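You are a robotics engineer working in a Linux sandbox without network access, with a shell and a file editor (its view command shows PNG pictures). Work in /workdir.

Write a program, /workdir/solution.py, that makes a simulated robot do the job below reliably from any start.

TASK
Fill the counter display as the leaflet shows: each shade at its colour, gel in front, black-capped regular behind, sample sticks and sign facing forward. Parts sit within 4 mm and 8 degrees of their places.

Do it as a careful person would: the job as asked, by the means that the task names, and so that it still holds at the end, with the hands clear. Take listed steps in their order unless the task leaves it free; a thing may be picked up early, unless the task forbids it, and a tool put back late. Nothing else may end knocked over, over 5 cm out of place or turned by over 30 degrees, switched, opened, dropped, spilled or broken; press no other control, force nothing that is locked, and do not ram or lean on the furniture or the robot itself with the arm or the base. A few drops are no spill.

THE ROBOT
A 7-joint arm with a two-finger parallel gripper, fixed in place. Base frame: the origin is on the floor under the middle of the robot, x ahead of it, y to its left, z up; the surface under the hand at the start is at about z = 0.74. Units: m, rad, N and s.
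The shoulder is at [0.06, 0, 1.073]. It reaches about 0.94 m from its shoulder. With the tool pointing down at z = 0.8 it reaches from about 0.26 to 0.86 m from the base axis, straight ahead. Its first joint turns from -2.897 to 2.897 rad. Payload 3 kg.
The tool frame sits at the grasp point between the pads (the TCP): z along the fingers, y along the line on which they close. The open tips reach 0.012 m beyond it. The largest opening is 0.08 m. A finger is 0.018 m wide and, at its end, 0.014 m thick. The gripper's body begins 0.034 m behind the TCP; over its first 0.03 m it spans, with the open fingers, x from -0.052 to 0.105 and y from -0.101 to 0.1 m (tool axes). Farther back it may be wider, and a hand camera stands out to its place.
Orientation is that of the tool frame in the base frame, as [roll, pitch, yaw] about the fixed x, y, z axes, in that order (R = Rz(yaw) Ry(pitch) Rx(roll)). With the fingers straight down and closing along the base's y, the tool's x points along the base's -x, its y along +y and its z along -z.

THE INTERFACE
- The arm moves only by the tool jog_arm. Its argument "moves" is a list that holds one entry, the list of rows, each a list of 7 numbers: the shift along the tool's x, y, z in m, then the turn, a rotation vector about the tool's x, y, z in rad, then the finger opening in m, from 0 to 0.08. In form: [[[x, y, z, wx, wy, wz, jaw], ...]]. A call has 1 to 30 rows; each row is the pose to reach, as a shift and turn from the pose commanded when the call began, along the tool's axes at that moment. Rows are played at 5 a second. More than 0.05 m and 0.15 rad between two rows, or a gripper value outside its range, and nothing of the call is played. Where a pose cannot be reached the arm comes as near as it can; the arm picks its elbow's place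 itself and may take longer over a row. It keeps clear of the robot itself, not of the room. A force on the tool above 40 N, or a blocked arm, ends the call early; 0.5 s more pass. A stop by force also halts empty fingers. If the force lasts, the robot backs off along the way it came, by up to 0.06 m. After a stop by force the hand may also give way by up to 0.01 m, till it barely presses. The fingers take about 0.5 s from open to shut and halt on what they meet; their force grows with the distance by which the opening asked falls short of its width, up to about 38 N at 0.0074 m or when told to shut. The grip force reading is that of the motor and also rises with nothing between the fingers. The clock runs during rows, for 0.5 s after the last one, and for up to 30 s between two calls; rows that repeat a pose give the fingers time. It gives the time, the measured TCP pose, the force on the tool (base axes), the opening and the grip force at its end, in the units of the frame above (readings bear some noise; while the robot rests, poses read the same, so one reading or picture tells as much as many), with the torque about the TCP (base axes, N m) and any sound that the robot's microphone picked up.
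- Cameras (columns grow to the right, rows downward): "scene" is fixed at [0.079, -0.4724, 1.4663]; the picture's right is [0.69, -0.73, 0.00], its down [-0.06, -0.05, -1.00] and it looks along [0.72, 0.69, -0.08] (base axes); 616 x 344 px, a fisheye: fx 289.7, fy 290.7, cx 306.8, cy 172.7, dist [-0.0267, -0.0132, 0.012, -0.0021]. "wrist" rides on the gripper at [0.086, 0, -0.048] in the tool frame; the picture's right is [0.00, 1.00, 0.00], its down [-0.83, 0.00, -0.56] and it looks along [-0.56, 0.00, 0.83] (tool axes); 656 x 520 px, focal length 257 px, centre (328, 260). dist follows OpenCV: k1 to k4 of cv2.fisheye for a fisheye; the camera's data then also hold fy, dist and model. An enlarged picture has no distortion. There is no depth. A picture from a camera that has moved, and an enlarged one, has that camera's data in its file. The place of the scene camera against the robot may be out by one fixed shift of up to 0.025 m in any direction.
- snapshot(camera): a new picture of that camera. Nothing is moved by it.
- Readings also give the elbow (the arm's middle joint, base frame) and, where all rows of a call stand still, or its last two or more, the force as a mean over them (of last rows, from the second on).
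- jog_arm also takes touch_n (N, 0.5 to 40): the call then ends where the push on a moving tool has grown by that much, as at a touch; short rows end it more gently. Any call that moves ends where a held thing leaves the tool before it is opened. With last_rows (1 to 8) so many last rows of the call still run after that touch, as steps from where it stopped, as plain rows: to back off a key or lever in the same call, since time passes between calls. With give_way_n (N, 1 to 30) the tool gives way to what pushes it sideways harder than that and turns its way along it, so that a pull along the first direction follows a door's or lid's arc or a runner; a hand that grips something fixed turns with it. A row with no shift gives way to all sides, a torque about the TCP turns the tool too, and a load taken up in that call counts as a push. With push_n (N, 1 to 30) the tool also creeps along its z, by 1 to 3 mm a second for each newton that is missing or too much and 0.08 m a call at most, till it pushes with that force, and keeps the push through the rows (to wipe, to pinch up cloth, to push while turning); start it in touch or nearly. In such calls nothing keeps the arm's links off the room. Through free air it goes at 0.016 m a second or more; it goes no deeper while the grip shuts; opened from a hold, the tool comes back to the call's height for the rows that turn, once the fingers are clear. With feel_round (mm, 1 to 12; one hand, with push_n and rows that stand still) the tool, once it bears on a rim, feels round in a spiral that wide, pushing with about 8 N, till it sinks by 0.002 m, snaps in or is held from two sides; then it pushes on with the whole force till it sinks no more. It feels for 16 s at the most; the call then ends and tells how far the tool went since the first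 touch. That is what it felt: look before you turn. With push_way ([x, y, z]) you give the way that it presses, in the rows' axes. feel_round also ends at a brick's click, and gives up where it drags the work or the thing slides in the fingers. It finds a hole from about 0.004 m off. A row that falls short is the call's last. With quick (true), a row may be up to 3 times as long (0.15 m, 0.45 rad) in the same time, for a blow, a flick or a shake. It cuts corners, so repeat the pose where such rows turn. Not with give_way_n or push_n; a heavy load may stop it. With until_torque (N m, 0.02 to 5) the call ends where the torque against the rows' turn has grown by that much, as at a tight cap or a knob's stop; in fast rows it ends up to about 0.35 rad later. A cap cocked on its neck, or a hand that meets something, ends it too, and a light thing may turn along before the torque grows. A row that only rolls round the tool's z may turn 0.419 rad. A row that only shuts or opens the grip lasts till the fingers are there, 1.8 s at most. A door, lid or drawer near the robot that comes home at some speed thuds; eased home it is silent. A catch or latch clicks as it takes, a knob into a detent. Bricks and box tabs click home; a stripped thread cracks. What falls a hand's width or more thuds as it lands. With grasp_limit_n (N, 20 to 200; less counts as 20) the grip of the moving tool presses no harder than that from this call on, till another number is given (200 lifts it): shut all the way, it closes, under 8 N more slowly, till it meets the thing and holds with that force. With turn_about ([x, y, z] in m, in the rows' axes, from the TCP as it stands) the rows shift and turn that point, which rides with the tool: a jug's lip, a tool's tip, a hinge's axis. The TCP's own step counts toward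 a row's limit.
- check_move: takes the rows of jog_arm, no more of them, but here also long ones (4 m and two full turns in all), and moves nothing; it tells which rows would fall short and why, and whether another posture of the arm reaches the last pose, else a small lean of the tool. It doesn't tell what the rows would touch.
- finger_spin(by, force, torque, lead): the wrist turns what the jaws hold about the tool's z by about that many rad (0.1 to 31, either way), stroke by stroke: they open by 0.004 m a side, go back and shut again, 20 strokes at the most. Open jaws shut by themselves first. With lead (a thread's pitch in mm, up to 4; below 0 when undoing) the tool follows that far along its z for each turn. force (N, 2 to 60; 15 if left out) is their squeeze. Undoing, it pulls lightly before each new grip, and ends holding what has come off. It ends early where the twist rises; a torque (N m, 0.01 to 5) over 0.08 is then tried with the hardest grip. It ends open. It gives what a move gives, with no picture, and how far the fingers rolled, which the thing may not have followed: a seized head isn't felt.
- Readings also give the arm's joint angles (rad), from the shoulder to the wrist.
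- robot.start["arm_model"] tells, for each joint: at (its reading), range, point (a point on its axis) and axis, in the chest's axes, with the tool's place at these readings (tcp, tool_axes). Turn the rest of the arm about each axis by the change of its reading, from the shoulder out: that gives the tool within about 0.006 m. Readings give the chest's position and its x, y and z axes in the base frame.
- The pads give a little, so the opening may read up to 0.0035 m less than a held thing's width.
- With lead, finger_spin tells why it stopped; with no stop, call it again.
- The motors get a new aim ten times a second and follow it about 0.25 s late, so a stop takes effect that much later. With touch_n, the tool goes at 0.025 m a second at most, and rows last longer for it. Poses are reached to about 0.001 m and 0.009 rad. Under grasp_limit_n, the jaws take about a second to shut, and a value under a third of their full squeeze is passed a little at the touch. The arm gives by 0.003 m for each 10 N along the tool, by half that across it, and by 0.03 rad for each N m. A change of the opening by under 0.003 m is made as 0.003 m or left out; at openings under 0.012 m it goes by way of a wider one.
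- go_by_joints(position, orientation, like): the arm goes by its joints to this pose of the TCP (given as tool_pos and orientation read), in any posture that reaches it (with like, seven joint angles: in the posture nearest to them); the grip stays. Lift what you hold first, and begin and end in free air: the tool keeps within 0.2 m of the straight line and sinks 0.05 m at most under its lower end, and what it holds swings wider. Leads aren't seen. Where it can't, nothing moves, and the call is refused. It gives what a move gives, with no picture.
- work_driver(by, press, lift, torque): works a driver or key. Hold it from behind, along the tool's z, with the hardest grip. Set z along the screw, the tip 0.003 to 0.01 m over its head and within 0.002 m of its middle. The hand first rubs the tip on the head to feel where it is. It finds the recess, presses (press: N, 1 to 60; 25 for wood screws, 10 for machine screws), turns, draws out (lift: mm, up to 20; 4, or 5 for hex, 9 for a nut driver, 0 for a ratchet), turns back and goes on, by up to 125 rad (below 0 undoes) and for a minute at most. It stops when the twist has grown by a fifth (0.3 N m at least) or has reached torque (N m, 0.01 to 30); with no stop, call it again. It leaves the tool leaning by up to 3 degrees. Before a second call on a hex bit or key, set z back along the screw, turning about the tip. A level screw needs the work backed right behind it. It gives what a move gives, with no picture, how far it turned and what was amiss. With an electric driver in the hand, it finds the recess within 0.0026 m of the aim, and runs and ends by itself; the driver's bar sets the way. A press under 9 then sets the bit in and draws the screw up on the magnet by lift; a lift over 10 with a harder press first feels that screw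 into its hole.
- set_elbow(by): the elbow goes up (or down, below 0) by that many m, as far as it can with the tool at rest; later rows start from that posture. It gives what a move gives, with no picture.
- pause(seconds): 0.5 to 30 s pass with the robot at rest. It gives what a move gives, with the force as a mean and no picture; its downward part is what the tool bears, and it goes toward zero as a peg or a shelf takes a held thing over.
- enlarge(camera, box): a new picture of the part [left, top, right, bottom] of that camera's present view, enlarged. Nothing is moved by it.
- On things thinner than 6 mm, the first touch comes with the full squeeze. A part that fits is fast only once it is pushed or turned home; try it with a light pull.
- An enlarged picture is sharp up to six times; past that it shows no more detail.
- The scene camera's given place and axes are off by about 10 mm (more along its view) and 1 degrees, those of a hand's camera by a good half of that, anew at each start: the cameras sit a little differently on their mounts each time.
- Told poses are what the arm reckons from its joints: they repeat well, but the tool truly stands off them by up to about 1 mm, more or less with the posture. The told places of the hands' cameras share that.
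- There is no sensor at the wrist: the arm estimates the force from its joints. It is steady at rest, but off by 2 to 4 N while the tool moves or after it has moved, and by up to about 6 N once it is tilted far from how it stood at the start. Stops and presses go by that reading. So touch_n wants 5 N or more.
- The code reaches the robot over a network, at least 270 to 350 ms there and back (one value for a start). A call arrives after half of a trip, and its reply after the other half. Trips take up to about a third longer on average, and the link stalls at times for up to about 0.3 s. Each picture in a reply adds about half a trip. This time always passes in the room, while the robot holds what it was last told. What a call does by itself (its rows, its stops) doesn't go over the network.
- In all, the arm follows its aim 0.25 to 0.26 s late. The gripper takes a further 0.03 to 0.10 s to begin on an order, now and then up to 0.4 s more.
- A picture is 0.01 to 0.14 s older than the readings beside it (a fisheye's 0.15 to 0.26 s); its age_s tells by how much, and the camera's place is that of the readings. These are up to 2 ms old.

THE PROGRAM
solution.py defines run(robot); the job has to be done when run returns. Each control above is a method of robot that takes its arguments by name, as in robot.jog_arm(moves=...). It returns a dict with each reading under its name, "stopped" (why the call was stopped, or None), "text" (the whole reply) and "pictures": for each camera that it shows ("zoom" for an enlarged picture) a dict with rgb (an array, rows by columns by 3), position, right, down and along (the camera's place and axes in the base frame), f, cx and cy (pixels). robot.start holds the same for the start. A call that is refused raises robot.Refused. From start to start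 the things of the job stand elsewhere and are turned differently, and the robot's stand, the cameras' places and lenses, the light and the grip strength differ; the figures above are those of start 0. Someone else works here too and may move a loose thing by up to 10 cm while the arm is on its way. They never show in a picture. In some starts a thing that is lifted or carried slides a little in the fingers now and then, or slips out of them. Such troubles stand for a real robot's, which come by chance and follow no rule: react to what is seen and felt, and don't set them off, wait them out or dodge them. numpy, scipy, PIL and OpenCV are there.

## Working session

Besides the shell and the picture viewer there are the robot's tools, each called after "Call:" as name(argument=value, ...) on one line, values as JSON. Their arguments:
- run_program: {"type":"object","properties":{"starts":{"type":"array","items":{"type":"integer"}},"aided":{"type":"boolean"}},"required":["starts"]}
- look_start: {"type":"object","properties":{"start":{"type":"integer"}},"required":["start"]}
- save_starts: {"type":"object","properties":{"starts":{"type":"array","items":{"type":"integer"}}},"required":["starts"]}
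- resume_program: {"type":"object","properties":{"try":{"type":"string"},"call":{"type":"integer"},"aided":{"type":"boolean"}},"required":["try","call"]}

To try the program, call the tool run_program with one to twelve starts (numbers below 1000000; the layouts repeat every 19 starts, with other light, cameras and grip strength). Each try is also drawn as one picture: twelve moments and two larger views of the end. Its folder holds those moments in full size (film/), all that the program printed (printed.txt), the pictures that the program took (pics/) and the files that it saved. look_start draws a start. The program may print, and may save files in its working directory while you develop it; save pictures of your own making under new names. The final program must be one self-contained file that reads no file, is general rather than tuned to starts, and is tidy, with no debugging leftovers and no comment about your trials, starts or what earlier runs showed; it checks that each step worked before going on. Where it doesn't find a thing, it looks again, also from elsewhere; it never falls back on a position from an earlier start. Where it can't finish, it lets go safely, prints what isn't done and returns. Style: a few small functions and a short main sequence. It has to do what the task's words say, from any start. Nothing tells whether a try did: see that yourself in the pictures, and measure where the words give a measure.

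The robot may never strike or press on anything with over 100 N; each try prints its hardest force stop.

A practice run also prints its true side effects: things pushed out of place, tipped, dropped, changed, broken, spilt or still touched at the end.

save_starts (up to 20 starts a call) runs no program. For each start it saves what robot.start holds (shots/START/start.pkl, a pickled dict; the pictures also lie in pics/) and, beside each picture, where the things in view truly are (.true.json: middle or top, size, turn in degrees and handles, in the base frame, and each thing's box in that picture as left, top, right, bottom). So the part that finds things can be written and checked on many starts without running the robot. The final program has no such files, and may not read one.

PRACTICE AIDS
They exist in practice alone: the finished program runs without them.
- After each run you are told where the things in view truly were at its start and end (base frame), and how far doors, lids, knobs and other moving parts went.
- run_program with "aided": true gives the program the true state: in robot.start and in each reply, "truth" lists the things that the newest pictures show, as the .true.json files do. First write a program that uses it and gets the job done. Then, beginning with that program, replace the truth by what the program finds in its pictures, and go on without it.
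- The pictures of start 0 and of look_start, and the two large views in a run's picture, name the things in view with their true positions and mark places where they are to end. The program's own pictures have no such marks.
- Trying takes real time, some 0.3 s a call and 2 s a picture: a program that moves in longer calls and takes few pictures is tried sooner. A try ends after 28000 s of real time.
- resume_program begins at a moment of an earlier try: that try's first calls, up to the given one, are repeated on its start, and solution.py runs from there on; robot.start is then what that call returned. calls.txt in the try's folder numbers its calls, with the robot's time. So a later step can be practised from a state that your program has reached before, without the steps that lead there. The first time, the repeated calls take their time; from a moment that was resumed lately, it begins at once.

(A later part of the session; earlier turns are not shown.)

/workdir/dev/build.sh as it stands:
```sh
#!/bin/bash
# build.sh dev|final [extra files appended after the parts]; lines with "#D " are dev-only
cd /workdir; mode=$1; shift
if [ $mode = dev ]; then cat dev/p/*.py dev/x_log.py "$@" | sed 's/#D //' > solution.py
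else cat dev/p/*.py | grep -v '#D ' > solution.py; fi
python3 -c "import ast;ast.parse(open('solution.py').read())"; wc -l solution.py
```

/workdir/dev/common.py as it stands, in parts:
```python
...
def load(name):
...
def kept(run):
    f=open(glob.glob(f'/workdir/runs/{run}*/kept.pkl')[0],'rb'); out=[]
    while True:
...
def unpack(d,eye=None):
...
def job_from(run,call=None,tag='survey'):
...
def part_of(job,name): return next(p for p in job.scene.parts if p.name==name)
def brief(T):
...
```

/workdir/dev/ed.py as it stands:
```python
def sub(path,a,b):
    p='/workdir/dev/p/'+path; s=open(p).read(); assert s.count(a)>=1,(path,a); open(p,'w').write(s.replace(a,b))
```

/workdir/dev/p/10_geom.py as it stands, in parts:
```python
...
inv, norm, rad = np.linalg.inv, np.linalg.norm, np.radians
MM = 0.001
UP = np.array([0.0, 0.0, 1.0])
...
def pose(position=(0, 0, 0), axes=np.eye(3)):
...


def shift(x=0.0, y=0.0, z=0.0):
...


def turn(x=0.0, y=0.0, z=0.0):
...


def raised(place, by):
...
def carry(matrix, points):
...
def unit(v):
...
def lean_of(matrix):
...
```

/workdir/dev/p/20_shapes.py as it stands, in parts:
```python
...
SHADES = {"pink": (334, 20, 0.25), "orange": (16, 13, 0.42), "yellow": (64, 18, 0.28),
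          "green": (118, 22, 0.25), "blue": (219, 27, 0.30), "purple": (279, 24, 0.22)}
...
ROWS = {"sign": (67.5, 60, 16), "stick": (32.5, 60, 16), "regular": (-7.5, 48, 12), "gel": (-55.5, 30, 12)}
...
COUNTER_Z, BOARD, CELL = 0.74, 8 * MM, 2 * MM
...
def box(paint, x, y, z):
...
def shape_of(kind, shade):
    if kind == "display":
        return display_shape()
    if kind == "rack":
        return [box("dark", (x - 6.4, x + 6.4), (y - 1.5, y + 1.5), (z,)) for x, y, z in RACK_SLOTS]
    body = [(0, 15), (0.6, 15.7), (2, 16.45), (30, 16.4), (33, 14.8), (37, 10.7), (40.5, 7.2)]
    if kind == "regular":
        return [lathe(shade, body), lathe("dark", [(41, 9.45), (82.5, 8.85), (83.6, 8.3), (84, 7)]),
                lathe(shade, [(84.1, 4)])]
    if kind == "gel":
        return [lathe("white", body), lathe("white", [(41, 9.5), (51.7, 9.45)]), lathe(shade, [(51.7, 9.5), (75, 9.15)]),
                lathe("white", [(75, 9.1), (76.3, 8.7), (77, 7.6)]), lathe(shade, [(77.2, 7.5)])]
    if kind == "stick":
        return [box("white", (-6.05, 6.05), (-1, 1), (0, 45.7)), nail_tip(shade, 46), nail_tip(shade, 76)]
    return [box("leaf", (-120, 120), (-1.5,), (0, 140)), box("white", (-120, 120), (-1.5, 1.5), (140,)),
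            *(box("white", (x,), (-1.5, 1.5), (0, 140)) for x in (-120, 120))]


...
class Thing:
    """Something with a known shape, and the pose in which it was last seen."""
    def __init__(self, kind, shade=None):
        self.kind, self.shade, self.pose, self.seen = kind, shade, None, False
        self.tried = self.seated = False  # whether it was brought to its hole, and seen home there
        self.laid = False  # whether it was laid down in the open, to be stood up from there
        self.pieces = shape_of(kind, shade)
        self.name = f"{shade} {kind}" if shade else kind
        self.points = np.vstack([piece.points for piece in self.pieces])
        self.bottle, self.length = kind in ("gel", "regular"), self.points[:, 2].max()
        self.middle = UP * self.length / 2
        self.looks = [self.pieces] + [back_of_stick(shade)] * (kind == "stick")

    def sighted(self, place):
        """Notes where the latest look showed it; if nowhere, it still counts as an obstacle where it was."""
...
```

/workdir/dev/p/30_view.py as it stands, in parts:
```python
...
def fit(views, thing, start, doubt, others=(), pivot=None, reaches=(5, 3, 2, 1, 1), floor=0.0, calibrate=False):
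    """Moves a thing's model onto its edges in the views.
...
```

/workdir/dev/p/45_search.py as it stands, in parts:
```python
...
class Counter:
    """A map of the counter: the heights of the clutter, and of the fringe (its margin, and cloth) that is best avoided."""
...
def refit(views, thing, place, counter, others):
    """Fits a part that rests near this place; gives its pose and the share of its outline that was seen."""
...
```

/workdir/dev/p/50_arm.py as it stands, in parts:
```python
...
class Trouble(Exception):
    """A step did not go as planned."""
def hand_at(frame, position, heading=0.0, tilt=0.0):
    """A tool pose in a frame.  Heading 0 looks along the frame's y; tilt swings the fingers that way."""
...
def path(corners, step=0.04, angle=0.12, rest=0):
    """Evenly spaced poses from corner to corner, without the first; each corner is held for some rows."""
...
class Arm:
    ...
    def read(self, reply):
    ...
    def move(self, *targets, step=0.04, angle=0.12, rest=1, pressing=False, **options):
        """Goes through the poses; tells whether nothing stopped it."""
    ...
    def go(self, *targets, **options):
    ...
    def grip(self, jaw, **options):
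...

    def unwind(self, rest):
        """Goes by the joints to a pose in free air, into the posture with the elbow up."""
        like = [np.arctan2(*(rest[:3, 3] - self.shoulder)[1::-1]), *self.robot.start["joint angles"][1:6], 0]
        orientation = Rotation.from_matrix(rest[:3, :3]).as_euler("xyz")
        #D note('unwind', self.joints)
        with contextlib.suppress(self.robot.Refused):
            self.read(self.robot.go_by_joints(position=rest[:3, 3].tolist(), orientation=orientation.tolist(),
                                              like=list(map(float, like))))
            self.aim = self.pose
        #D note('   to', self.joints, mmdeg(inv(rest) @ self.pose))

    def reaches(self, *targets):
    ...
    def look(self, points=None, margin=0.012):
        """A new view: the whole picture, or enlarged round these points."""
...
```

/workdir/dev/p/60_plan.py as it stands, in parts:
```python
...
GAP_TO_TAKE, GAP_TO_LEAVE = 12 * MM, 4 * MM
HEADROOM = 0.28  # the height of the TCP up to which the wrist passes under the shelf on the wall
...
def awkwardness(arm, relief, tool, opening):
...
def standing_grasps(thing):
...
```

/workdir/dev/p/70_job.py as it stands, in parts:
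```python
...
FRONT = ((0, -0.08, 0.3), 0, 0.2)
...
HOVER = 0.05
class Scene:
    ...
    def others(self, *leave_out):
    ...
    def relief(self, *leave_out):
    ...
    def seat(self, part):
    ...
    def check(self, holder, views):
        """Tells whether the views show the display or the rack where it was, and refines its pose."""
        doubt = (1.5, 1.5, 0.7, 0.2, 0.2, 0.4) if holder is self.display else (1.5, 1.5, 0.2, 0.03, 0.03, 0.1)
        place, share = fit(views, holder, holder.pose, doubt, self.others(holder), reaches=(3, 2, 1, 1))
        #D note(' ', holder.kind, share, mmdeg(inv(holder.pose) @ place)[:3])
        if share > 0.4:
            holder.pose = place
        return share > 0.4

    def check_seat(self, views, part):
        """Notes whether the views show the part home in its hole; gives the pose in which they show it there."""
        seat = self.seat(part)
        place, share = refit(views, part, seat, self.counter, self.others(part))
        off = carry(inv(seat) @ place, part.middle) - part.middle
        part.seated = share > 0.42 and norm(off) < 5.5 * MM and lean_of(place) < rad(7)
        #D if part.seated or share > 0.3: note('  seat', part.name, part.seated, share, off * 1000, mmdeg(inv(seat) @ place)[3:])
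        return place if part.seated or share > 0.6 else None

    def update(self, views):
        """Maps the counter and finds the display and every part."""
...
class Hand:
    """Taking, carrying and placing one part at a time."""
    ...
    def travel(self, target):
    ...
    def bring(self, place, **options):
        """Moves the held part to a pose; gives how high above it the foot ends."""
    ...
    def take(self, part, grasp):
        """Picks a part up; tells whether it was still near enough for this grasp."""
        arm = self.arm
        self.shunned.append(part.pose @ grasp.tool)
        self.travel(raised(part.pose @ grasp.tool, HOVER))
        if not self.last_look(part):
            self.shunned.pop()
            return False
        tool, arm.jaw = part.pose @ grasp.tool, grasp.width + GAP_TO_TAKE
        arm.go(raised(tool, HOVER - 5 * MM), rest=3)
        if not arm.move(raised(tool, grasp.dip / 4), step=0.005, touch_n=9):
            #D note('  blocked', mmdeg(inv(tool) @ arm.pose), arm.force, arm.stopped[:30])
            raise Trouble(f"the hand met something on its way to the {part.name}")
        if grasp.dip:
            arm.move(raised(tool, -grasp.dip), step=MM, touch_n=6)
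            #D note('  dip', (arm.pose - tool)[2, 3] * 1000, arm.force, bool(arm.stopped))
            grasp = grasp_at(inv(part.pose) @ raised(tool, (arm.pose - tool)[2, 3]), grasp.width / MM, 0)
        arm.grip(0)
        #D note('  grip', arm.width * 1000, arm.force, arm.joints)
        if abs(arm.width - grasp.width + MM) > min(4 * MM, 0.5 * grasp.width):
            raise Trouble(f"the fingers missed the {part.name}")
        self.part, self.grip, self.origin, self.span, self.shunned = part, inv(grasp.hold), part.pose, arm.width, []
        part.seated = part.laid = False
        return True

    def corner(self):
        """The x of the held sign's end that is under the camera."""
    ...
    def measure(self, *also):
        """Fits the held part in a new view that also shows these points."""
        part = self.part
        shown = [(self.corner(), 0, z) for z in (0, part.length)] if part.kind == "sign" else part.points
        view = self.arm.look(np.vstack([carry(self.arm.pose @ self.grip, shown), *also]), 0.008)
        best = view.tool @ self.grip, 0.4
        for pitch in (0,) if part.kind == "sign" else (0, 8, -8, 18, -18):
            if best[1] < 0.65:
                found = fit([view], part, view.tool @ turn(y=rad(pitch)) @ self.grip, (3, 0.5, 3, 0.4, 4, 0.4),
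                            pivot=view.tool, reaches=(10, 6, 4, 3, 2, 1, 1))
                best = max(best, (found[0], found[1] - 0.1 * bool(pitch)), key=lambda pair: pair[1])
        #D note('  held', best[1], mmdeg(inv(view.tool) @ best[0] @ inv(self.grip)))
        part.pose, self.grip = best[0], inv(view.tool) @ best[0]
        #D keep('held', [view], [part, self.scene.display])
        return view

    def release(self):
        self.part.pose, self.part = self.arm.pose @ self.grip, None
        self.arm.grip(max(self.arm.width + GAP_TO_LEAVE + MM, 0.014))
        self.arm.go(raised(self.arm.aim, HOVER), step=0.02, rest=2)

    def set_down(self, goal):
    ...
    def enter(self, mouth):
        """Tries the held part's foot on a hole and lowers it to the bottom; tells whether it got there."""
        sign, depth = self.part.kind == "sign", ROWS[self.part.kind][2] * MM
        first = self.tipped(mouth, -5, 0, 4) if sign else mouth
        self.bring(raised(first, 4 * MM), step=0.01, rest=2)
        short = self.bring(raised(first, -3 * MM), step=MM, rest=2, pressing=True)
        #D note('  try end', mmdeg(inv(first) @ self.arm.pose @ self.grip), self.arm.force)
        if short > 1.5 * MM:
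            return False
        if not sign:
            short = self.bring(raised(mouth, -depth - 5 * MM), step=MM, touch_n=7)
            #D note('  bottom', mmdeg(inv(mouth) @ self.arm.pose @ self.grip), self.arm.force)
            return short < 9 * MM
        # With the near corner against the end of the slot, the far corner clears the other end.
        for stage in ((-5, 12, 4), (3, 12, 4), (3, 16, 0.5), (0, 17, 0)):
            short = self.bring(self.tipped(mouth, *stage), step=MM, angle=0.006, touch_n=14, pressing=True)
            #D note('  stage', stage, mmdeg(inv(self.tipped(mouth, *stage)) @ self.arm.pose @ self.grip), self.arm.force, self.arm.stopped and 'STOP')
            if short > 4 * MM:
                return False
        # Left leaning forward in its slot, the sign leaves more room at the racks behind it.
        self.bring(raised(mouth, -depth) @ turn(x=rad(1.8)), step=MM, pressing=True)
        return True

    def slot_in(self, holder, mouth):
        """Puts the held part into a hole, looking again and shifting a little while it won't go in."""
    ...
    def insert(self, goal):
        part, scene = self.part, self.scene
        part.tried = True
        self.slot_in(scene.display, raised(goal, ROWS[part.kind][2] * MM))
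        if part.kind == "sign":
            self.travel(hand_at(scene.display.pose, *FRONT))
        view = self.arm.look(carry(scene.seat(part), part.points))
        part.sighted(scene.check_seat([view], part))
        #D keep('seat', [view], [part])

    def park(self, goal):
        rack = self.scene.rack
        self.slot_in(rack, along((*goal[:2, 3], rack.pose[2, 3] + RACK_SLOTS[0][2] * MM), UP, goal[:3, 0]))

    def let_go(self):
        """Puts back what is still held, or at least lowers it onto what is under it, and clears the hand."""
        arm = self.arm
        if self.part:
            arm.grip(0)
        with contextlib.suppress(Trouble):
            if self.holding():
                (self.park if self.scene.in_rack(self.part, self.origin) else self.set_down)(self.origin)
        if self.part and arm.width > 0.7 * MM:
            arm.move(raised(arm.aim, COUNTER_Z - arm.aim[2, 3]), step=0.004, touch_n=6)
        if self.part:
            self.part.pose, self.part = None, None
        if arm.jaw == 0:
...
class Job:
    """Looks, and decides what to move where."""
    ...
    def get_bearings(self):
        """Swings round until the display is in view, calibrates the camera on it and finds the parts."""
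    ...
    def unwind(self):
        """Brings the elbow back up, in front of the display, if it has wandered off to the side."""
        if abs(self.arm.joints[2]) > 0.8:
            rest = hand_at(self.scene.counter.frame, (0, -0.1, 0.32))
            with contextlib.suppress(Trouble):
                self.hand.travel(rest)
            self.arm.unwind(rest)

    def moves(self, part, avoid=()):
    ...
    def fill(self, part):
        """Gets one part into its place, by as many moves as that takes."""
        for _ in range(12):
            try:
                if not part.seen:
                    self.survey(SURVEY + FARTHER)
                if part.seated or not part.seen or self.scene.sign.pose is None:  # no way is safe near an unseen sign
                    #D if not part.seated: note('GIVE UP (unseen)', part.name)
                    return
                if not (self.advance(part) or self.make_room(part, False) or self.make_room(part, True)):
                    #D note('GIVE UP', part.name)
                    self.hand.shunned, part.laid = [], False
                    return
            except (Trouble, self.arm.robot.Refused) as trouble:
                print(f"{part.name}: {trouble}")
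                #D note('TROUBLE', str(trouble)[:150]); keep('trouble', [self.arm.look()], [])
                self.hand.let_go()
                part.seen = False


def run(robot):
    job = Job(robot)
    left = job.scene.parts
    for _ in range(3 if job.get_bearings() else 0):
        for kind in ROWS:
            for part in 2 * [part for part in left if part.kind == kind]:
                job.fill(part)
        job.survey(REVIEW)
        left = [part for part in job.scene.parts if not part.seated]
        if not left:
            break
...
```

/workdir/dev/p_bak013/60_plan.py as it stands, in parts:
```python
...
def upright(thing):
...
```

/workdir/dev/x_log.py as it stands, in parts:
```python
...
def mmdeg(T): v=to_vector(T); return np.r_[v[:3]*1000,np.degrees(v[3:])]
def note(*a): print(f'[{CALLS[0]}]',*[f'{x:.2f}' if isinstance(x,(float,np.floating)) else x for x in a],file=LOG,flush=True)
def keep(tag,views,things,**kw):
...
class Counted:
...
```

```bash
cd /workdir/dev; cat > /tmp/e.py <<'EOF'
exec(open('/workdir/dev/ed.py').read())
sub('20_shapes.py','''    if kind == "stick":
        return [box("white", (-6.05''','''    if kind == "foot":  # the low end of a stick
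        return [box("white", (-6.05, 6.05), (-1, 1), (0, 10))]
    if kind == "stick":
        return [box("white", (-6.05''')
sub('70_job.py','''        part.pose, self.grip = best[0], inv(view.tool) @ best[0]
''','''        part.pose = best[0]
        if part.kind == "stick":  # its foot, which has to meet the slot, has the last word
            part.pose = fit([view], Thing("foot"), part.pose, (0.05, 0.05, 0.05, 0.4, 4, 0.05), (), view.tool, (10, 6, 3, 2, 1))[0]
        #D if part.kind == "stick": note('  foot', mmdeg(inv(best[0]) @ part.pose)[:3])
        self.grip = inv(view.tool) @ part.pose
''')
sub('70_job.py','''        place, share = fit(views, holder, holder.pose, doubt, self.others(holder), reaches=(3, 2, 1, 1))
''','''        place, share = fit(views, holder, holder.pose, doubt, self.others(holder), reaches=(3, 2, 1, 1))
        if share < 0.7 and holder is self.display:
            wider = fit(views, holder, holder.pose, doubt, self.others(holder), reaches=(10, 7, 4, 2, 1, 1))
            place, share = max((place, share), wider, key=lambda pair: pair[1])
''')
sub('50_arm.py','''    def unwind(self, rest):
''','''    def wound(self):
        """Whether the elbow has wandered off to the side, or the wrist has flipped over."""
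        return abs(self.joints[2]) > 0.8 or abs(self.joints[4]) > 1.5

    def swing_up(self, height):
        """Raises the hand by the shoulder alone, which works even with the wrist at its stops."""
        reach = self.aim[:3, 3] - self.shoulder
        angle = max(COUNTER_Z + height - self.aim[2, 3], 0) / norm(reach[:2])
        swings = np.outer((0.5, 1), unit(np.cross(reach, UP)) * angle)
        self.move(*(shift(*self.shoulder) @ turn(*swing) @ shift(*-self.shoulder) @ self.aim for swing in swings), rest=0)

    def unwind(self, rest):
''')
sub('70_job.py','''        """Brings the elbow back up, in front of the display, if it has wandered off to the side."""
        if abs(self.arm.joints[2]) > 0.8:
            rest = hand_at(self.scene.counter.frame, (0, -0.1, 0.32))
            with contextlib.suppress(Trouble):
                self.hand.travel(rest)
            self.arm.unwind(rest)
''','''        """Brings a wound arm back into its usual posture, in front of the display."""
        arm, rest = self.arm, hand_at(self.scene.counter.frame, (0, -0.1, 0.32))
        if arm.wound():
            way = self.hand.way(arm.aim, rest)
            if not (arm.reaches(*way) and arm.move(*way, rest=2)):
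                arm.swing_up(HEADROOM)
            arm.unwind(rest)
''')
EOF
python3 /tmp/e.py
cat > x_sign.py <<'EOF'

def _run(robot):
    job=Job(robot); job.get_bearings(); sc,arm,hand=job.scene,job.arm,job.hand
    job.fill(sc.sign); seat=sc.seat(sc.sign)
    def lean():
        v=arm.look(carry(seat,[(side*0.12,0,z) for z in (0,0.14)]),0.012); sc.check(sc.display,[v]); st=sc.seat(sc.sign)
        pl,sh=refit([v],sc.sign,st,sc.counter,sc.others(sc.sign)); keep('held',[v],[sc.display]); sc.sign.pose=pl
        return sh,mmdeg(inv(st)@pl)
    side=1
    tool=lambda dy: sc.seat(sc.sign)@hand_at(np.eye(4),(side*0.075,dy*MM,0.130),side*np.pi/2)
    arm.grip(0.03); hand.travel(raised(tool(0),0.04)); note('START',*lean())
    for gap,dy in [(4.5,0),(4.5,0),(4.5,-1),(4.5,1),(4.5,-2),(4.5,2),(4.5,-3),(4.5,0),(6,0),(4.5,3),(6,0),(4.5,-3),(3.6,0),(4.5,3),(3.6,0)]:
        arm.jaw=0.03; arm.go(raised(tool(dy),0.03),rest=3); arm.go(tool(dy),step=0.005,rest=2); arm.grip(gap*MM); w=arm.width; off=mmdeg(inv(sc.seat(sc.sign))@arm.pose)[1]
        arm.go(raised(arm.aim,0.04),step=0.005,rest=3)
        note('TRIAL',gap,dy,w*1000,off,*lean())
    # flipped wrist
    T=sc.counter.frame@hand_at(np.eye(4),(-0.066,-0.03,0.17),rad(-45),rad(32))
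    hand.travel(hand_at(sc.counter.frame,(0,-0.15,0.32)))
    H=raised(T,0.12)@shift()
    try:
        arm.read(robot.go_by_joints(position=H[:3,3].tolist(),orientation=Rotation.from_matrix(H[:3,:3]).as_euler('xyz').tolist(),like=[1.75,0.71,-0.24,1.53,2.68,-0.57,-1.99])); arm.aim=arm.pose
        note('FLIP',arm.joints); arm.move(T); note('FLIP',arm.joints,arm.stopped)
    except robot.Refused as e: note('refused',str(e)[:200])
    job.unwind(); note('AFTER',arm.joints)
EOF
./build.sh dev dev/x_sign.py
```

```text
1411 solution.py
```

Call:
run_program(starts=[52,66], aided=true)

```text
start 52: the program ran to its end; ended at 267 s after 120 calls; force stops 0; side effects: none; picture: runs/018_start52/film.png
truly, at the start (base frame, m): stepped counter display middle [0.24, 0.624, 0.774], turned 0.0 degrees; pink gel tester middle [0.433, 0.532, 0.787], turned -81.0 degrees; pink regular tester middle [0.035, 0.69, 0.79], turned 0.0 degrees; pink sample stick middle [0.468, 0.767, 0.798], turned 0.0 degrees; orange gel tester middle [0.608, 0.56, 0.779], turned 131.0 degrees; orange regular tester middle [-0.028, 0.625, 0.79], turned 34.0 degrees; orange sample stick middle [0.012, 0.767, 0.798], turned 0.0 degrees; yellow gel tester middle [0.029, 0.529, 0.787], turned -159.0 degrees; yellow regular tester middle [0.558, 0.481, 0.782], turned 30.0 degrees; yellow sample stick middle [0.511, 0.767, 0.798], turned 0.0 degrees; green gel tester middle [-0.043, 0.692, 0.787], turned -148.0 degrees; green regular tester middle [0.604, 0.688, 0.756], turned -89.0 degrees; green sample stick middle [0.055, 0.767, 0.798], turned 0.0 degrees; blue gel tester middle [0.079, 0.452, 0.755], turned 5.0 degrees; blue regular tester middle [0.445, 0.69, 0.79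], turned 17.0 degrees; blue sample stick middle [-0.031, 0.767, 0.798], turned 0.0 degrees
truly, at the end (base frame, m): stepped counter display middle [0.24, 0.624, 0.774], turned 0.0 degrees; pink gel tester middle [0.433, 0.532, 0.787], turned -81.0 degrees; pink regular tester middle [0.035, 0.69, 0.79], turned 0.0 degrees; pink sample stick middle [0.468, 0.766, 0.798], turned 0.0 degrees; orange gel tester middle [0.608, 0.56, 0.779], turned 131.0 degrees; orange regular tester middle [-0.028, 0.625, 0.79], turned 34.0 degrees; orange sample stick middle [0.012, 0.766, 0.798], turned 0.0 degrees; yellow gel tester middle [0.029, 0.529, 0.787], turned -159.0 degrees; yellow regular tester middle [0.558, 0.481, 0.782], turned 30.0 degrees; yellow sample stick middle [0.511, 0.766, 0.798], turned 0.0 degrees; green gel tester middle [-0.043, 0.692, 0.787], turned -148.0 degrees; green regular tester middle [0.604, 0.688, 0.756], turned -89.0 degrees; green sample stick middle [0.055, 0.766, 0.798], turned 0.0 degrees; blue gel tester middle [0.079, 0.452, 0.755], turned 5.0 degrees; blue regular tester middle [0.445, 0.69, 0.79], turned 17.0 degrees; blue sample stick middle [-0.031, 0.766, 0.798], turned 0.0 degrees

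start 66: the program ran to its end; ended at 278 s after 122 calls; force stops 0; side effects: none; picture: runs/018_start66/film.png
truly, at the start (base frame, m): stepped counter display middle [0.625, -0.09, 0.774], turned -90.0 degrees; pink gel tester middle [0.412, -0.296, 0.779], turned -126.0 degrees; pink regular tester middle [0.69, 0.115, 0.79], turned -90.0 degrees; pink sample stick middle [0.767, -0.318, 0.798], turned -90.0 degrees; orange gel tester middle [0.625, -0.358, 0.787], turned -124.0 degrees; orange regular tester middle [0.626, 0.197, 0.79], turned 15.0 degrees; orange sample stick middle [0.767, 0.138, 0.798], turned -90.0 degrees; yellow gel tester middle [0.56, 0.115, 0.787], turned -124.0 degrees; yellow regular tester middle [0.508, -0.439, 0.782], turned -64.0 degrees; yellow sample stick middle [0.767, -0.361, 0.798], turned -90.0 degrees; green gel tester middle [0.741, 0.279, 0.756], turned 178.0 degrees; green regular tester middle [0.693, -0.423, 0.782], turned -167.0 degrees; green sample stick middle [0.767, 0.095, 0.798], turned -90.0 degrees; blue gel tester middle [0.625, 0.115, 0.787], turned -107.0 degrees; blue regular tester middle [0.69, -0.295, 0.79], turned -73.0 degrees; blue sample stick middle [0.767, 0.181, 0.798], turned -90.0 degrees
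truly, at the end (base frame, m): stepped counter display middle [0.625, -0.09, 0.774], turned -90.0 degrees; pink gel tester middle [0.412, -0.296, 0.779], turned -126.0 degrees; pink regular tester middle [0.69, 0.115, 0.79], turned -90.0 degrees; pink sample stick middle [0.766, -0.318, 0.798], turned -90.0 degrees; orange gel tester middle [0.625, -0.358, 0.787], turned -124.0 degrees; orange regular tester middle [0.626, 0.197, 0.79], turned 15.0 degrees; orange sample stick middle [0.766, 0.138, 0.798], turned -90.0 degrees; yellow gel tester middle [0.56, 0.115, 0.787], turned -124.0 degrees; yellow regular tester middle [0.508, -0.439, 0.782], turned -64.0 degrees; yellow sample stick middle [0.766, -0.361, 0.798], turned -90.0 degrees; green gel tester middle [0.741, 0.279, 0.756], turned 178.0 degrees; green regular tester middle [0.693, -0.423, 0.782], turned -167.0 degrees; green sample stick middle [0.766, 0.095, 0.798], turned -90.0 degrees; blue gel tester middle [0.625, 0.115, 0.787], turned -107.0 degrees; blue regular tester middle [0.69, -0.295, 0.79], turned -73.0 degrees; blue sample stick middle [0.766, 0.181, 0.798], turned -90.0 degrees
```

```bash
cd /workdir; for d in runs/018_*; do grep "START\|TRIAL\|FLIP\|AFTER\|refused\|unwind\|   to\|short\|  !" $d/log.txt | cut -c1-140; done
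```

```text
[43] START 0.73 [-1.78  0.19  0.11  3.06  0.31  0.  ]
[48] TRIAL 4.50 0 4.10 0.16 0.59 [-0.2   0.54  0.07 -0.14 -0.16  0.04]
[53] TRIAL 4.50 0 4.10 0.35 0.59 [ 0.    0.62  0.05 -0.18 -0.22  0.04]
[58] TRIAL 4.50 -1 4.10 -0.99 0.67 [-1.53  0.11  0.15 -0.07  0.23  0.01]
[63] TRIAL 4.50 1 4.30 1.07 0.58 [ 1.67  0.    0.28 -1.91 -0.75 -0.07]
[68] TRIAL 4.50 -2 4.90 -1.67 0.52 [ 0.22 -0.92 -0.05 -1.2  -0.02  0.01]
[73] TRIAL 4.50 2 3.80 1.98 0.79 [ 2.7  -0.39  0.7  -3.08 -0.92 -0.04]
[78] TRIAL 4.50 -3 5.50 -2.87 0.68 [-2.2   0.07  0.23  0.58  0.42 -0.03]
[83] TRIAL 4.50 0 4.60 -0.01 0.66 [-1.78  0.06  0.12 -0.21  0.27  0.02]
[88] TRIAL 6 0 5.50 -0.33 0.73 [-2.38 -0.09  0.1  -0.27  0.45  0.01]
[93] TRIAL 4.50 3 4.90 3.63 0.78 [ 1.51 -0.29  0.58 -2.5  -0.59 -0.05]
[98] TRIAL 6 0 5.80 -0.01 0.48 [ 1.83 -0.31  0.23 -1.91 -0.77 -0.09]
[103] TRIAL 4.50 -3 3.50 -3.06 0.53 [-0.07 -0.9   0.01 -0.87  0.11 -0.01]
[108] TRIAL 3.60 0 2.90 -0.20 0.83 [-3.57 -0.04 -1.12 -3.19  0.92  0.05]
[113] TRIAL 4.50 3 3.80 3.08 0.96 [ 2.62 -0.49  1.29 -3.36 -0.6  -0.01]
[118] TRIAL 3.60 0 3.80 0.10 0.76 [-2.84 -0.56 -0.09 -0.4   0.79 -0.  ]
[120] refused it found no way there; nothing moved
[120] AFTER [ 1.62 -0.11 -0.39  2.22 -0.05  1.03 -0.32]
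[41] START 0.76 [-2.4  -0.21 -0.14  2.88  0.85 -0.04]
[46] TRIAL 4.50 0 4.10 -0.34 0.98 [ 0.55  0.29 -0.14  0.08 -0.04 -0.01]
[51] TRIAL 4.50 0 4.10 0.48 0.98 [ 0.56  0.27 -0.18 -0.15 -0.07  0.  ]
[56] TRIAL 4.50 -1 3.90 -0.83 0.98 [ 0.82  0.26 -0.17 -0.21 -0.16  0.01]
[61] TRIAL 4.50 1 3.90 1.20 0.98 [ 0.64  0.23 -0.15 -0.28 -0.11  0.01]
[66] TRIAL 4.50 -2 3.70 -1.70 0.96 [ 0.05  0.31  0.28  0.5   0.11 -0.02]
[71] TRIAL 4.50 2 3.60 2.23 0.98 [ 0.54 -0.05 -0.36 -0.78 -0.12  0.02]
[76] TRIAL 4.50 -3 4.90 -3.30 0.81 [-3.2  -0.17 -0.21  2.67  1.   -0.04]
[81] TRIAL 4.50 0 4.10 -0.28 0.98 [ 0.56  0.34 -0.25 -0.05 -0.14 -0.01]
[86] TRIAL 6 0 6.00 -0.26 0.98 [ 0.5   0.34 -0.33 -0.06 -0.14 -0.01]
[91] TRIAL 4.50 3 4.10 3.40 0.98 [-4.07  0.63 -0.47 -3.12  1.19  0.02]
[96] TRIAL 6 0 6.10 -0.58 0.98 [ 0.46 -0.07 -0.42 -0.31 -0.17 -0.01]
[101] TRIAL 4.50 -3 4.30 -2.97 0.77 [-3.03 -0.18 -0.19  2.62  0.92 -0.04]
[106] TRIAL 3.60 0 3.10 0.18 0.56 [ 1.28  0.69  0.15  0.26  0.46 -0.01]
[111] TRIAL 4.50 3 4.10 3.60 0.82 [ 2.15  1.51  0.16 -2.71 -0.83  0.01]
[116] TRIAL 3.60 0 3.90 -0.45 0.83 [ 3.48 -0.12  0.15 -0.05 -0.09 -0.02]
[118] FLIP [ 1.73  0.71 -1.7   2.44  0.59  0.49  0.44]
[119] FLIP [ 1.37  0.65 -1.21  2.47  0.7   0.17  0.43] None
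[121] unwind [ 1.91  0.37 -2.17  2.32  0.35  1.07 -0.47]
[122]    to [-0.17 -0.21 -0.02  2.33 -0.    1.02 -0.19] [ 0.34 -0.24 -0.29 -0.16  0.07  0.18]
[122] AFTER [-0.17 -0.21 -0.02  2.33 -0.    1.02 -0.19]
```

```bash
cd /workdir; cat > dev/t46.py <<'EOF'
exec(open('/workdir/dev/common.py').read())
job,V,K=job_from('017_start42'); sc=job.scene; arm=job.arm; old=sc.counter
seen=set()
for s in range(19):
    T={t['name']:t for f in glob.glob(f'/workdir/shots/{s}/pics/*.true.json') for t in (lambda j: j if isinstance(j,list) else j['things'])(json.load(open(f)))}
    D=T['stepped counter display']; F=shift(*D['centre'][:2],0.74)@turn(z=rad(D['yaw']))
    key=tuple(np.round(D['centre'][:2],2))
    c=Counter.__new__(Counter); c.__dict__.update(old.__dict__); c.frame=F
    y=np.arange(420)[:,None]*CELL+c.corner[1]+np.zeros((1,650)); c.clutter=np.float32(y>0.29); c.fringe=c.clutter.copy()
    sc.counter=c; sc.display.pose=sc.rack.pose=F
    for p in sc.parts: p.pose=None
    for p in sc.parts:
        t=T.get(f'{p.shade} {p.kind} tester')
        if t and t['tilt']<20: p.pose=shift(*t['centre'][:2],t['centre'][2]-p.length/2)
    out=[]
    for lean in (3.3,0,-3.3):
        sc.sign.pose=sc.seat(sc.sign)@turn(x=rad(lean)); row=[]
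        for x in (-185,185,228):
            p=part_of(job,'pink stick'); p.pose=F@shift(x*MM,0.1441,0.008); rel=sc.relief(p)
            best=min((g.cost+awkwardness(arm,rel,p.pose@g.tool,0.024),i) for i,g in enumerate(standing_grasps(p)))
            row.append('%4.1f/%d'%(best[0],10+5*best[1]))
        out.append(' '.join(row))
    print(s,key,' | '.join(out))
EOF
python3 dev/t46.py 2>&1 | sed 's/np.float64//g'
```

```text
0 ((0.54), (0.41))  0.2/20  0.4/15  0.5/15 |  0.2/20  0.2/20  0.4/25 |  0.3/10  0.4/15  0.5/15
1 ((0.61), (0.34))  0.0/20  1.8/15  2.2/30 |  0.2/15  1.7/25  1.4/30 |  0.3/10  2.0/15  1.4/30
2 ((0.54), (0.41))  0.2/20  0.4/15  0.5/15 |  0.2/20  0.2/20  0.4/25 |  0.3/10  0.4/15  0.5/15
3 ((0.54), (0.41))  0.2/20  0.4/15  0.5/15 |  0.2/20  0.2/20  0.4/25 |  0.3/10  0.4/15  0.5/15
4 ((0.62), (-0.19))  0.2/15  0.3/10  0.2/20 |  0.2/15  0.3/10  0.2/20 |  0.3/10  0.3/10  0.5/15
5 ((0.62), (-0.09))  0.2/20  0.3/10  0.3/10 |  0.2/15  0.3/10  0.3/10 |  0.4/15  0.3/10  0.3/10
6 ((0.62), (-0.14))  0.2/15  0.3/10  0.2/15 |  0.2/15  0.3/10  0.2/15 |  0.4/15  0.3/10  0.3/10
7 ((0.54), (0.41))  0.2/20  0.4/15  0.5/15 |  0.2/20  0.2/20  0.4/25 |  0.3/10  0.4/15  0.5/15
8 ((0.54), (0.41))  0.0/20  0.4/15  0.5/15 |  0.2/20  0.2/20  0.4/25 |  0.3/10  0.4/15  0.5/15
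9 ((0.62), (-0.09))  0.2/20  0.3/10  0.3/10 |  0.2/15  0.3/10  0.3/10 |  0.4/15  0.3/10  0.3/10
10 ((0.54), (0.41))  0.2/20  0.4/15  0.5/15 |  0.2/20  0.2/20  0.4/25 |  0.3/10  0.4/15  0.5/15
11 ((0.61), (0.34))  0.2/15  1.8/15  2.2/30 |  0.2/15  1.7/25  1.4/30 |  0.3/10  2.0/15  1.4/30
12 ((0.38), (-0.5))  0.0/20  0.3/10  0.2/15 |  0.2/15  0.3/10  0.2/15 |  0.4/15  0.3/10  0.4/15
13 ((0.62), (-0.09))  0.0/20  0.3/10  0.3/10 |  0.2/15  0.3/10  0.3/10 |  0.4/15  0.3/10  0.3/10
14 ((0.24), (0.62))  0.0/20  2.6/20  inf/10 |  0.2/15  2.6/20  2.1/30 |  0.3/10  2.6/20  2.1/30
15 ((0.62), (-0.14))  0.2/15  0.3/10  0.2/15 |  0.2/15  0.3/10  0.2/15 |  0.4/15  0.3/10  0.3/10
16 ((0.24), (0.62))  0.0/20  2.5/20  inf/10 |  0.2/15  2.5/20  2.0/30 |  0.3/10  2.5/20  2.0/30
17 ((0.62), (-0.09))  0.2/20  0.3/10  0.3/10 |  0.2/15  0.3/10  0.3/10 |  0.4/15  0.3/10  0.3/10
18 ((0.54), (0.41))  0.2/20  0.4/15  0.5/15 |  0.2/20  0.2/20  0.4/25 |  0.3/10  0.4/15  0.5/15
```

```bash
cd /workdir/dev; cat > /tmp/e.py <<'EOF'
exec(open('/workdir/dev/ed.py').read())
sub('70_job.py','''        # Left leaning forward in its slot, the sign leaves more room at the racks behind it.
        self.bring(raised(mouth, -depth) @ turn(x=rad(1.8)), step=MM, pressing=True)
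        return True
''','''        return True
''')
sub('70_job.py','''        self.part.pose, self.part = self.arm.pose @ self.grip, None
        self.arm.grip(max(self.arm.width + GAP_TO_LEAVE + MM, 0.014))
        self.arm.go(raised(self.arm.aim, HOVER), step=0.02, rest=2)
''','''        part, self.part = self.part, None
        part.pose = self.arm.pose @ self.grip
        self.arm.grip(max(self.arm.width + GAP_TO_LEAVE + MM, 0.014))
        self.withdraw(part)

    def withdraw(self, part):
        """Lifts the open fingers off a part; round the sign they first all but shut, which leaves it upright."""
        if part.kind == "sign":
            self.arm.grip(4.5 * MM)
        self.arm.go(raised(self.arm.aim, HOVER), step=0.005 if part.kind == "sign" else 0.02, rest=2)
''')
sub('70_job.py','''        self.slot_in(scene.display, raised(goal, ROWS[part.kind][2] * MM))
        if part.kind == "sign":
            self.travel(hand_at(scene.display.pose, *FRONT))
        view = self.arm.look(carry(scene.seat(part), part.points))
        part.sighted(scene.check_seat([view], part))
        #D keep('seat', [view], [part])
''','''        self.slot_in(scene.display, raised(goal, ROWS[part.kind][2] * MM))
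        self.inspect(part)

    def inspect(self, part):
        scene = self.scene
        if part.kind == "sign":
            self.travel(hand_at(scene.display.pose, *FRONT))
        view = self.arm.look(carry(scene.seat(part), part.points))
        part.sighted(scene.check_seat([view], part))
        #D keep('seat', [view], [part])

    def straighten(self, sign):
        """Stands the sign upright again where it leans in its slot."""
        arm, scene, relief = self.arm, self.scene, self.scene.relief(sign)
        grasp = min(standing_grasps(sign), key=lambda g: g.cost + awkwardness(arm, relief, scene.seat(sign) @ g.tool, 0.03))
        #D note('straighten')
        self.travel(raised(scene.seat(sign) @ grasp.tool, HOVER))
        arm.grip(0.03)
        scene.check(scene.display, [arm.look(carry(scene.seat(sign), sign.points))])
        arm.go(scene.seat(sign) @ grasp.tool, step=0.005, rest=2, touch_n=9)
        self.withdraw(sign)
        self.inspect(sign)
''')
sub('70_job.py','''        #D if part.seated or share > 0.3''','''        part.askew = part.seated and part is self.sign and lean_of(place) > rad(1.9)
        #D if part.seated or share > 0.3''')
sub('20_shapes.py','''        self.tried = self.seated = False  # whether it was brought to its hole, and seen home there
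''','''        self.tried = self.seated = self.askew = False  # whether it was brought to its hole, is home there, and leans
''')
sub('70_job.py','''                if part.seated or not part.seen''','''                if part.askew:
                    return self.hand.straighten(part)
                if part.seated or not part.seen''')
sub('70_job.py','''if not part.seated]
        if not left''','''if part.askew or not part.seated]
        if not left''')
EOF
python3 /tmp/e.py; awk -F'[][]' '$2>1570 && $2<1604' ../runs/017_start52/log.txt | grep " take " | head -3
cat > x_flip.py <<'EOF'

def _run(robot):
    job=Job(robot); job.get_bearings(); sc,arm,hand=job.scene,job.arm,job.hand
    job.fill(sc.sign); F=sc.counter.frame
    hand.straighten(sc.sign)
    def at(x,y,z,h,t): return hand_at(F,(x*MM,y*MM,z*MM),rad(h),rad(t))
    for seq in ([(-205,67,140,-60,8),(-110,-7,160,0,8),(-269,1,140,150,32),(-66,-6,160,-45,32)],
                [(-283,67,130,150,32),(22,-56,140,-45,32)],[(-283,67,130,-150,32),(22,-56,140,45,32)],[(-283,67,130,120,40),(100,-6,160,-60,40)]):
        arm.grip(0.03)
        try:
            for s in seq: hand.travel(at(*s)); note('AT',s,arm.joints)
        except Trouble as e: note('AT fail',e,arm.joints)
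        job.unwind(); note('AFTER',arm.joints)
EOF
./build.sh dev dev/x_flip.py
```

```text
[1583] green gel 2.77 take (-283 69 75 h-45 t32>-45) leave (22 -54 85 h15 t32>15)
[1599] blue gel 4.78 take (-161 -197 20 h-180 t42>0) leave (163 -245 62 h30 t50>30)
[1601] blue gel 0.17 take (-161 -149 16 h0 t13>-180) leave (179 -254 16 h-126 t15>53)
1424 solution.py
```

Call:
run_program(starts=[52], aided=true)

```text
start 52: the program ran to its end; ended at 203 s after 70 calls; force stops 0; side effects: none; picture: runs/019_start52/film.png
truly, at the start (base frame, m): stepped counter display middle [0.24, 0.624, 0.774], turned 0.0 degrees; pink gel tester middle [0.433, 0.532, 0.787], turned -81.0 degrees; pink regular tester middle [0.035, 0.69, 0.79], turned 0.0 degrees; pink sample stick middle [0.468, 0.767, 0.798], turned 0.0 degrees; orange gel tester middle [0.608, 0.56, 0.779], turned 131.0 degrees; orange regular tester middle [-0.028, 0.625, 0.79], turned 34.0 degrees; orange sample stick middle [0.012, 0.767, 0.798], turned 0.0 degrees; yellow gel tester middle [0.029, 0.529, 0.787], turned -159.0 degrees; yellow regular tester middle [0.558, 0.481, 0.782], turned 30.0 degrees; yellow sample stick middle [0.511, 0.767, 0.798], turned 0.0 degrees; green gel tester middle [-0.043, 0.692, 0.787], turned -148.0 degrees; green regular tester middle [0.604, 0.688, 0.756], turned -89.0 degrees; green sample stick middle [0.055, 0.767, 0.798], turned 0.0 degrees; blue gel tester middle [0.079, 0.452, 0.755], turned 5.0 degrees; blue regular tester middle [0.445, 0.69, 0.79], turned 17.0 degrees; blue sample stick middle [-0.031, 0.767, 0.798], turned 0.0 degrees
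truly, at the end (base frame, m): stepped counter display middle [0.24, 0.624, 0.774], turned 0.0 degrees; pink gel tester middle [0.433, 0.532, 0.787], turned -81.0 degrees; pink regular tester middle [0.035, 0.69, 0.79], turned 0.0 degrees; pink sample stick middle [0.468, 0.766, 0.798], turned 0.0 degrees; orange gel tester middle [0.608, 0.56, 0.779], turned 131.0 degrees; orange regular tester middle [-0.028, 0.625, 0.79], turned 34.0 degrees; orange sample stick middle [0.012, 0.767, 0.798], turned 0.0 degrees; yellow gel tester middle [0.029, 0.529, 0.787], turned -159.0 degrees; yellow regular tester middle [0.558, 0.481, 0.782], turned 30.0 degrees; yellow sample stick middle [0.511, 0.766, 0.798], turned 0.0 degrees; green gel tester middle [-0.043, 0.692, 0.787], turned -148.0 degrees; green regular tester middle [0.604, 0.688, 0.756], turned -89.0 degrees; green sample stick middle [0.055, 0.767, 0.798], turned 0.0 degrees; blue gel tester middle [0.079, 0.452, 0.755], turned 5.0 degrees; blue regular tester middle [0.445, 0.69, 0.79], turned 17.0 degrees; blue sample stick middle [-0.031, 0.767, 0.798], turned 0.0 degrees
```

```bash
cd /workdir; for d in runs/019_*; do grep "seat sign\|straighten\|AT\|AFTER\|refused\|unwind\|   to\|short\|  !" $d/log.txt | cut -c1-140; done
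```

```text
[40]   seat sign True 0.96 [-0.58  0.59  0.36] [ 1.   -0.04  0.04]
[40] straighten
[48]   seat sign True 0.97 [-0.38  1.01  0.51] [ 0.79 -0.07  0.05]
[50] AT (-205, 67, 140, -60, 8) [ 1.94  0.67 -0.35  1.68  0.12  0.77  1.05]
[51] AT (-110, -7, 160, 0, 8) [ 1.58  0.39 -0.12  2.05  0.12  0.57 -0.19]
[53] AT (-269, 1, 140, 150, 32) [ 1.57  0.78  0.07  1.38  0.25  1.47 -2.64]
[55] AT (-66, -6, 160, -45, 32) [ 1.73  0.7  -0.2   1.54  2.63 -0.57 -1.95]
[56]   short: 4 would fall short: row 1, 2, 3, 4 (row 1: joint 5, 6 at its end (1 is at the shoulder); short by 0.1 m and 0.0 rad; another p
[57] unwind [ 1.85  0.53 -0.36  1.53  2.67 -0.57 -1.98]
[58]    to [ 1.09  0.03  0.15  2.06 -0.    1.05 -0.33] [-0.   -0.67 -0.41 -0.12 -0.29 -0.09]
[58] AFTER [ 1.09  0.03  0.15  2.06 -0.    1.05 -0.33]
[61] AT fail the arm was stopped (it fell short) [ 1.47  1.11  0.49  0.49 -0.06  2.01 -2.36]
[61] AFTER [ 1.47  1.11  0.49  0.49 -0.06  2.01 -2.36]
[63] AT fail the arm was stopped (it fell short) [ 1.47  1.11  0.49  0.49 -0.06  2.01 -2.37]
[63] AFTER [ 1.47  1.11  0.49  0.49 -0.06  2.01 -2.37]
[65] AT (-283, 67, 130, 120, 40) [ 1.28  1.02  0.47  1.15  0.21  1.4  -2.14]
[67] AT (100, -6, 160, -60, 40) [ 1.67  0.89 -0.5   1.32  2.86 -0.55 -2.03]
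[68]   short: 4 would fall short: row 1, 2, 3, 4 (row 1: joint 5, 6 at its end (1 is at the shoulder); short by 0.09 m and 0.0 rad; another 
[69] unwind [ 1.61  0.69 -0.36  1.36  2.51 -0.58 -1.79]
[70]    to [ 1.11  0.04  0.13  2.05 -0.01  1.06 -0.32] [ 0.19 -0.27 -0.01  0.18  0.11  0.03]
[70] AFTER [ 1.11  0.04  0.13  2.05 -0.01  1.06 -0.32]
```

```bash
cd /workdir; for d in runs/00[89]_* runs/01[0-7]_*; do [ -f $d/log.txt ] || continue; awk -v d=$(basename $d) '/ take /{n=$2" "$3} /  grip/{g++} /INJ/{inj=1} /! jog_arm.*held thing/{ if(!inj) printf "%s:%s@%s(g%d) ", (c++?"":d), n, $7,g; inj=0} END{printf "%s takes %d\n", (c?"":d), g}' $d/log.txt; done | cut -c1-250
```

```text
009_start15 takes 16
010_start14 takes 20
010_start15:green gel@4:(g17)  takes 20
010_start9:orange regular@4:(g9)  takes 10
011_start14 takes 24
011_start9:yellow stick@25:(g4) :orange gel@5:(g15)  takes 23
012_start20 takes 19
012_start21 takes 21
012_start22:purple gel@5:(g25)  takes 29
012_start23 takes 21
012_start24 takes 19
012_start25 takes 29
013_start26 takes 10
013_start29 takes 10
013_start31 takes 10
013_start34 takes 10
014_start40 takes 22
014_start43 takes 18
014_start45 takes 16
015_start46 takes 14
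015_start47 takes 8
015_start49 takes 18
016_start0 takes 0
017_start42:orange regular@4:(g9)  takes 22
017_start44:pink gel@5:(g16)  takes 24
017_start52:blue stick@15:(g6)  takes 28
017_start66:green stick@22:(g5) :yellow regular@4:(g7) :pink gel@6:(g9) :pink gel@5:(g10) :blue stick@4:(g17) :purple gel@7:(g38)  takes 40
```

```bash
cd /workdir; python3 - <<'EOF'
exec(open('/workdir/dev/common.py').read())
for r in ['011_start9','017_start42','017_start44','017_start52','017_start66']:
    try: K=kept(r)
    except Exception as e: print(r,e); continue
    F=inv(unpack([d for d in K if d['tag']=='survey'][0])[1][0].pose)
    L=[int(l[1:l.index(']')]) for l in open(f'/workdir/runs/{r}/log.txt') if '! jog_arm' in l and 'held' in l]
    for d in K:
        if d['tag']=='trouble' and d['call']-1 in L: print(r,d['call'],brief(F@unpack(d)[0][0].tool))
EOF
cat dev/x_drop.py dev/x_drop2.py
```

```text
011_start9 77 (-23 0 188 h-0 t15>-1)
011_start9 329 (269 1 166 h75 t8>75)
017_start42 167 (-283 2 154 h75 t8>76)
017_start44 280 (247 -177 167 h75 t8>73)
017_start52 133 (66 34 192 h0 t15>-0)
017_start66 94 (22 -0 192 h-0 t15>0)
017_start66 166 (349 -116 156 h0 t8>0)
017_start66 214 (207 -215 166 h60 t16>60)
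017_start66 249 (206 -214 167 h60 t16>59)
017_start66 509 (-271 139 178 h0 t24>0)
017_start66 945 (-393 -69 165 h92 t39>-88)


_travel=Hand.travel; DROP={}; RNG=[None]
def travel(self,target):
    if self.part is None or self.part.name not in DROP: return _travel(self,target)
    arm=self.arm; lo,hi=DROP.pop(self.part.name)
    poses=path([arm.aim,*self.way(arm.aim,target,self.part,self.grip)],0.03,0.12,2)
    k=int(np.clip(RNG[0].uniform(lo,hi)*len(poses),2,len(poses)-2))
    if k>26:
        arm.read(arm.robot.jog_arm(moves=arm.rows(poses[:k-20]))); arm.aim=poses[k-21]; poses=poses[k-20:]; k=20
    rows=arm.rows(poses[:k+2]+[poses[k+1]]*2)
    for r in rows[0][k-1:]: r[6]=arm.width+0.008
    arm.read(arm.robot.jog_arm(moves=rows)); arm.aim=arm.pose; arm.grip(0)
    note('INJECTED DROP',self.part.name,k,len(poses),mmdeg(inv(self.scene.counter.frame)@poses[k-1]@self.grip))
    raise Trouble('the arm was stopped (injected)')
Hand.travel=travel
def truth_of(part):
    key=f'{part.shade} '+{'stick':'sample','gel':'gel','regular':'regular'}[part.kind]
    return next((t for n,t in CALLS[1].items() if all(w in n for w in key.split())),None)
def run(robot):
    RNG[0]=np.random.default_rng(int(abs(robot.start['tool_pos'][1])*1e5)+2)
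    for s in SHADES: DROP[s+' stick']=(0.15,0.95)
    t=time.process_time(); job=Job(Counted(robot)); sc=job.scene
    if not job.get_bearings(): return
    for part in sc.parts[:7]:
        job.fill(part); note('RESULT',part.name,part.seated)
    note('end cpu',time.process_time()-t)
```

```bash
cd /workdir/dev; cat > x_drop3.py <<'EOF'

_travel=Hand.travel; DROP={}; RNG=[None]
def travel(self,target):
    if self.part is None or self.part.name not in DROP: return _travel(self,target)
    arm=self.arm; mode=DROP.pop(self.part.name); F=inv(self.scene.counter.frame)
    poses=path([arm.aim,*self.way(arm.aim,target,self.part,self.grip)],0.03,0.12,2)
    feet=np.array([(F@p@self.grip)[:3,3] for p in poses])
    over=np.nonzero((abs(feet[:,0])<0.15)&(abs(feet[:,1])<0.08)&(feet[:,2]<0.135))[0]
    k=RNG[0].integers(1,3)+1 if mode=='lift' else min(RNG[0].choice(over)+1,len(poses)-2) if len(over) else len(poses)-2
    if k>20:
        arm.read(arm.robot.jog_arm(moves=arm.rows(poses[:k-15]))); arm.aim=poses[k-16]; poses=poses[k-15:]; k=15
    rows=arm.rows(poses[:k+2]+[poses[k+1]]*2)
    for r in rows[0][k-1:]: r[6]=arm.width+0.008
    arm.read(arm.robot.jog_arm(moves=rows)); arm.aim=arm.pose; arm.grip(0)
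    note('INJECTED DROP',self.part.name,k,len(poses),mmdeg(F@poses[k-1]@self.grip)[:3])
    raise Trouble('the arm was stopped (injected)')
Hand.travel=travel
def run(robot):
    RNG[0]=np.random.default_rng(int(abs(robot.start['pictures']['wrist']['position'][1])*1e6)+2)
    for s in SHADES: DROP[s+' stick']='end'
    t=time.process_time(); job=Job(Counted(robot)); sc=job.scene
    if not job.get_bearings(): return
    for part in sc.parts[:7]:
        job.fill(part); note('RESULT',part.name,part.seated)
    note('end cpu',time.process_time()-t)
EOF
./build.sh dev dev/x_drop3.py
```

```text
1436 solution.py
```

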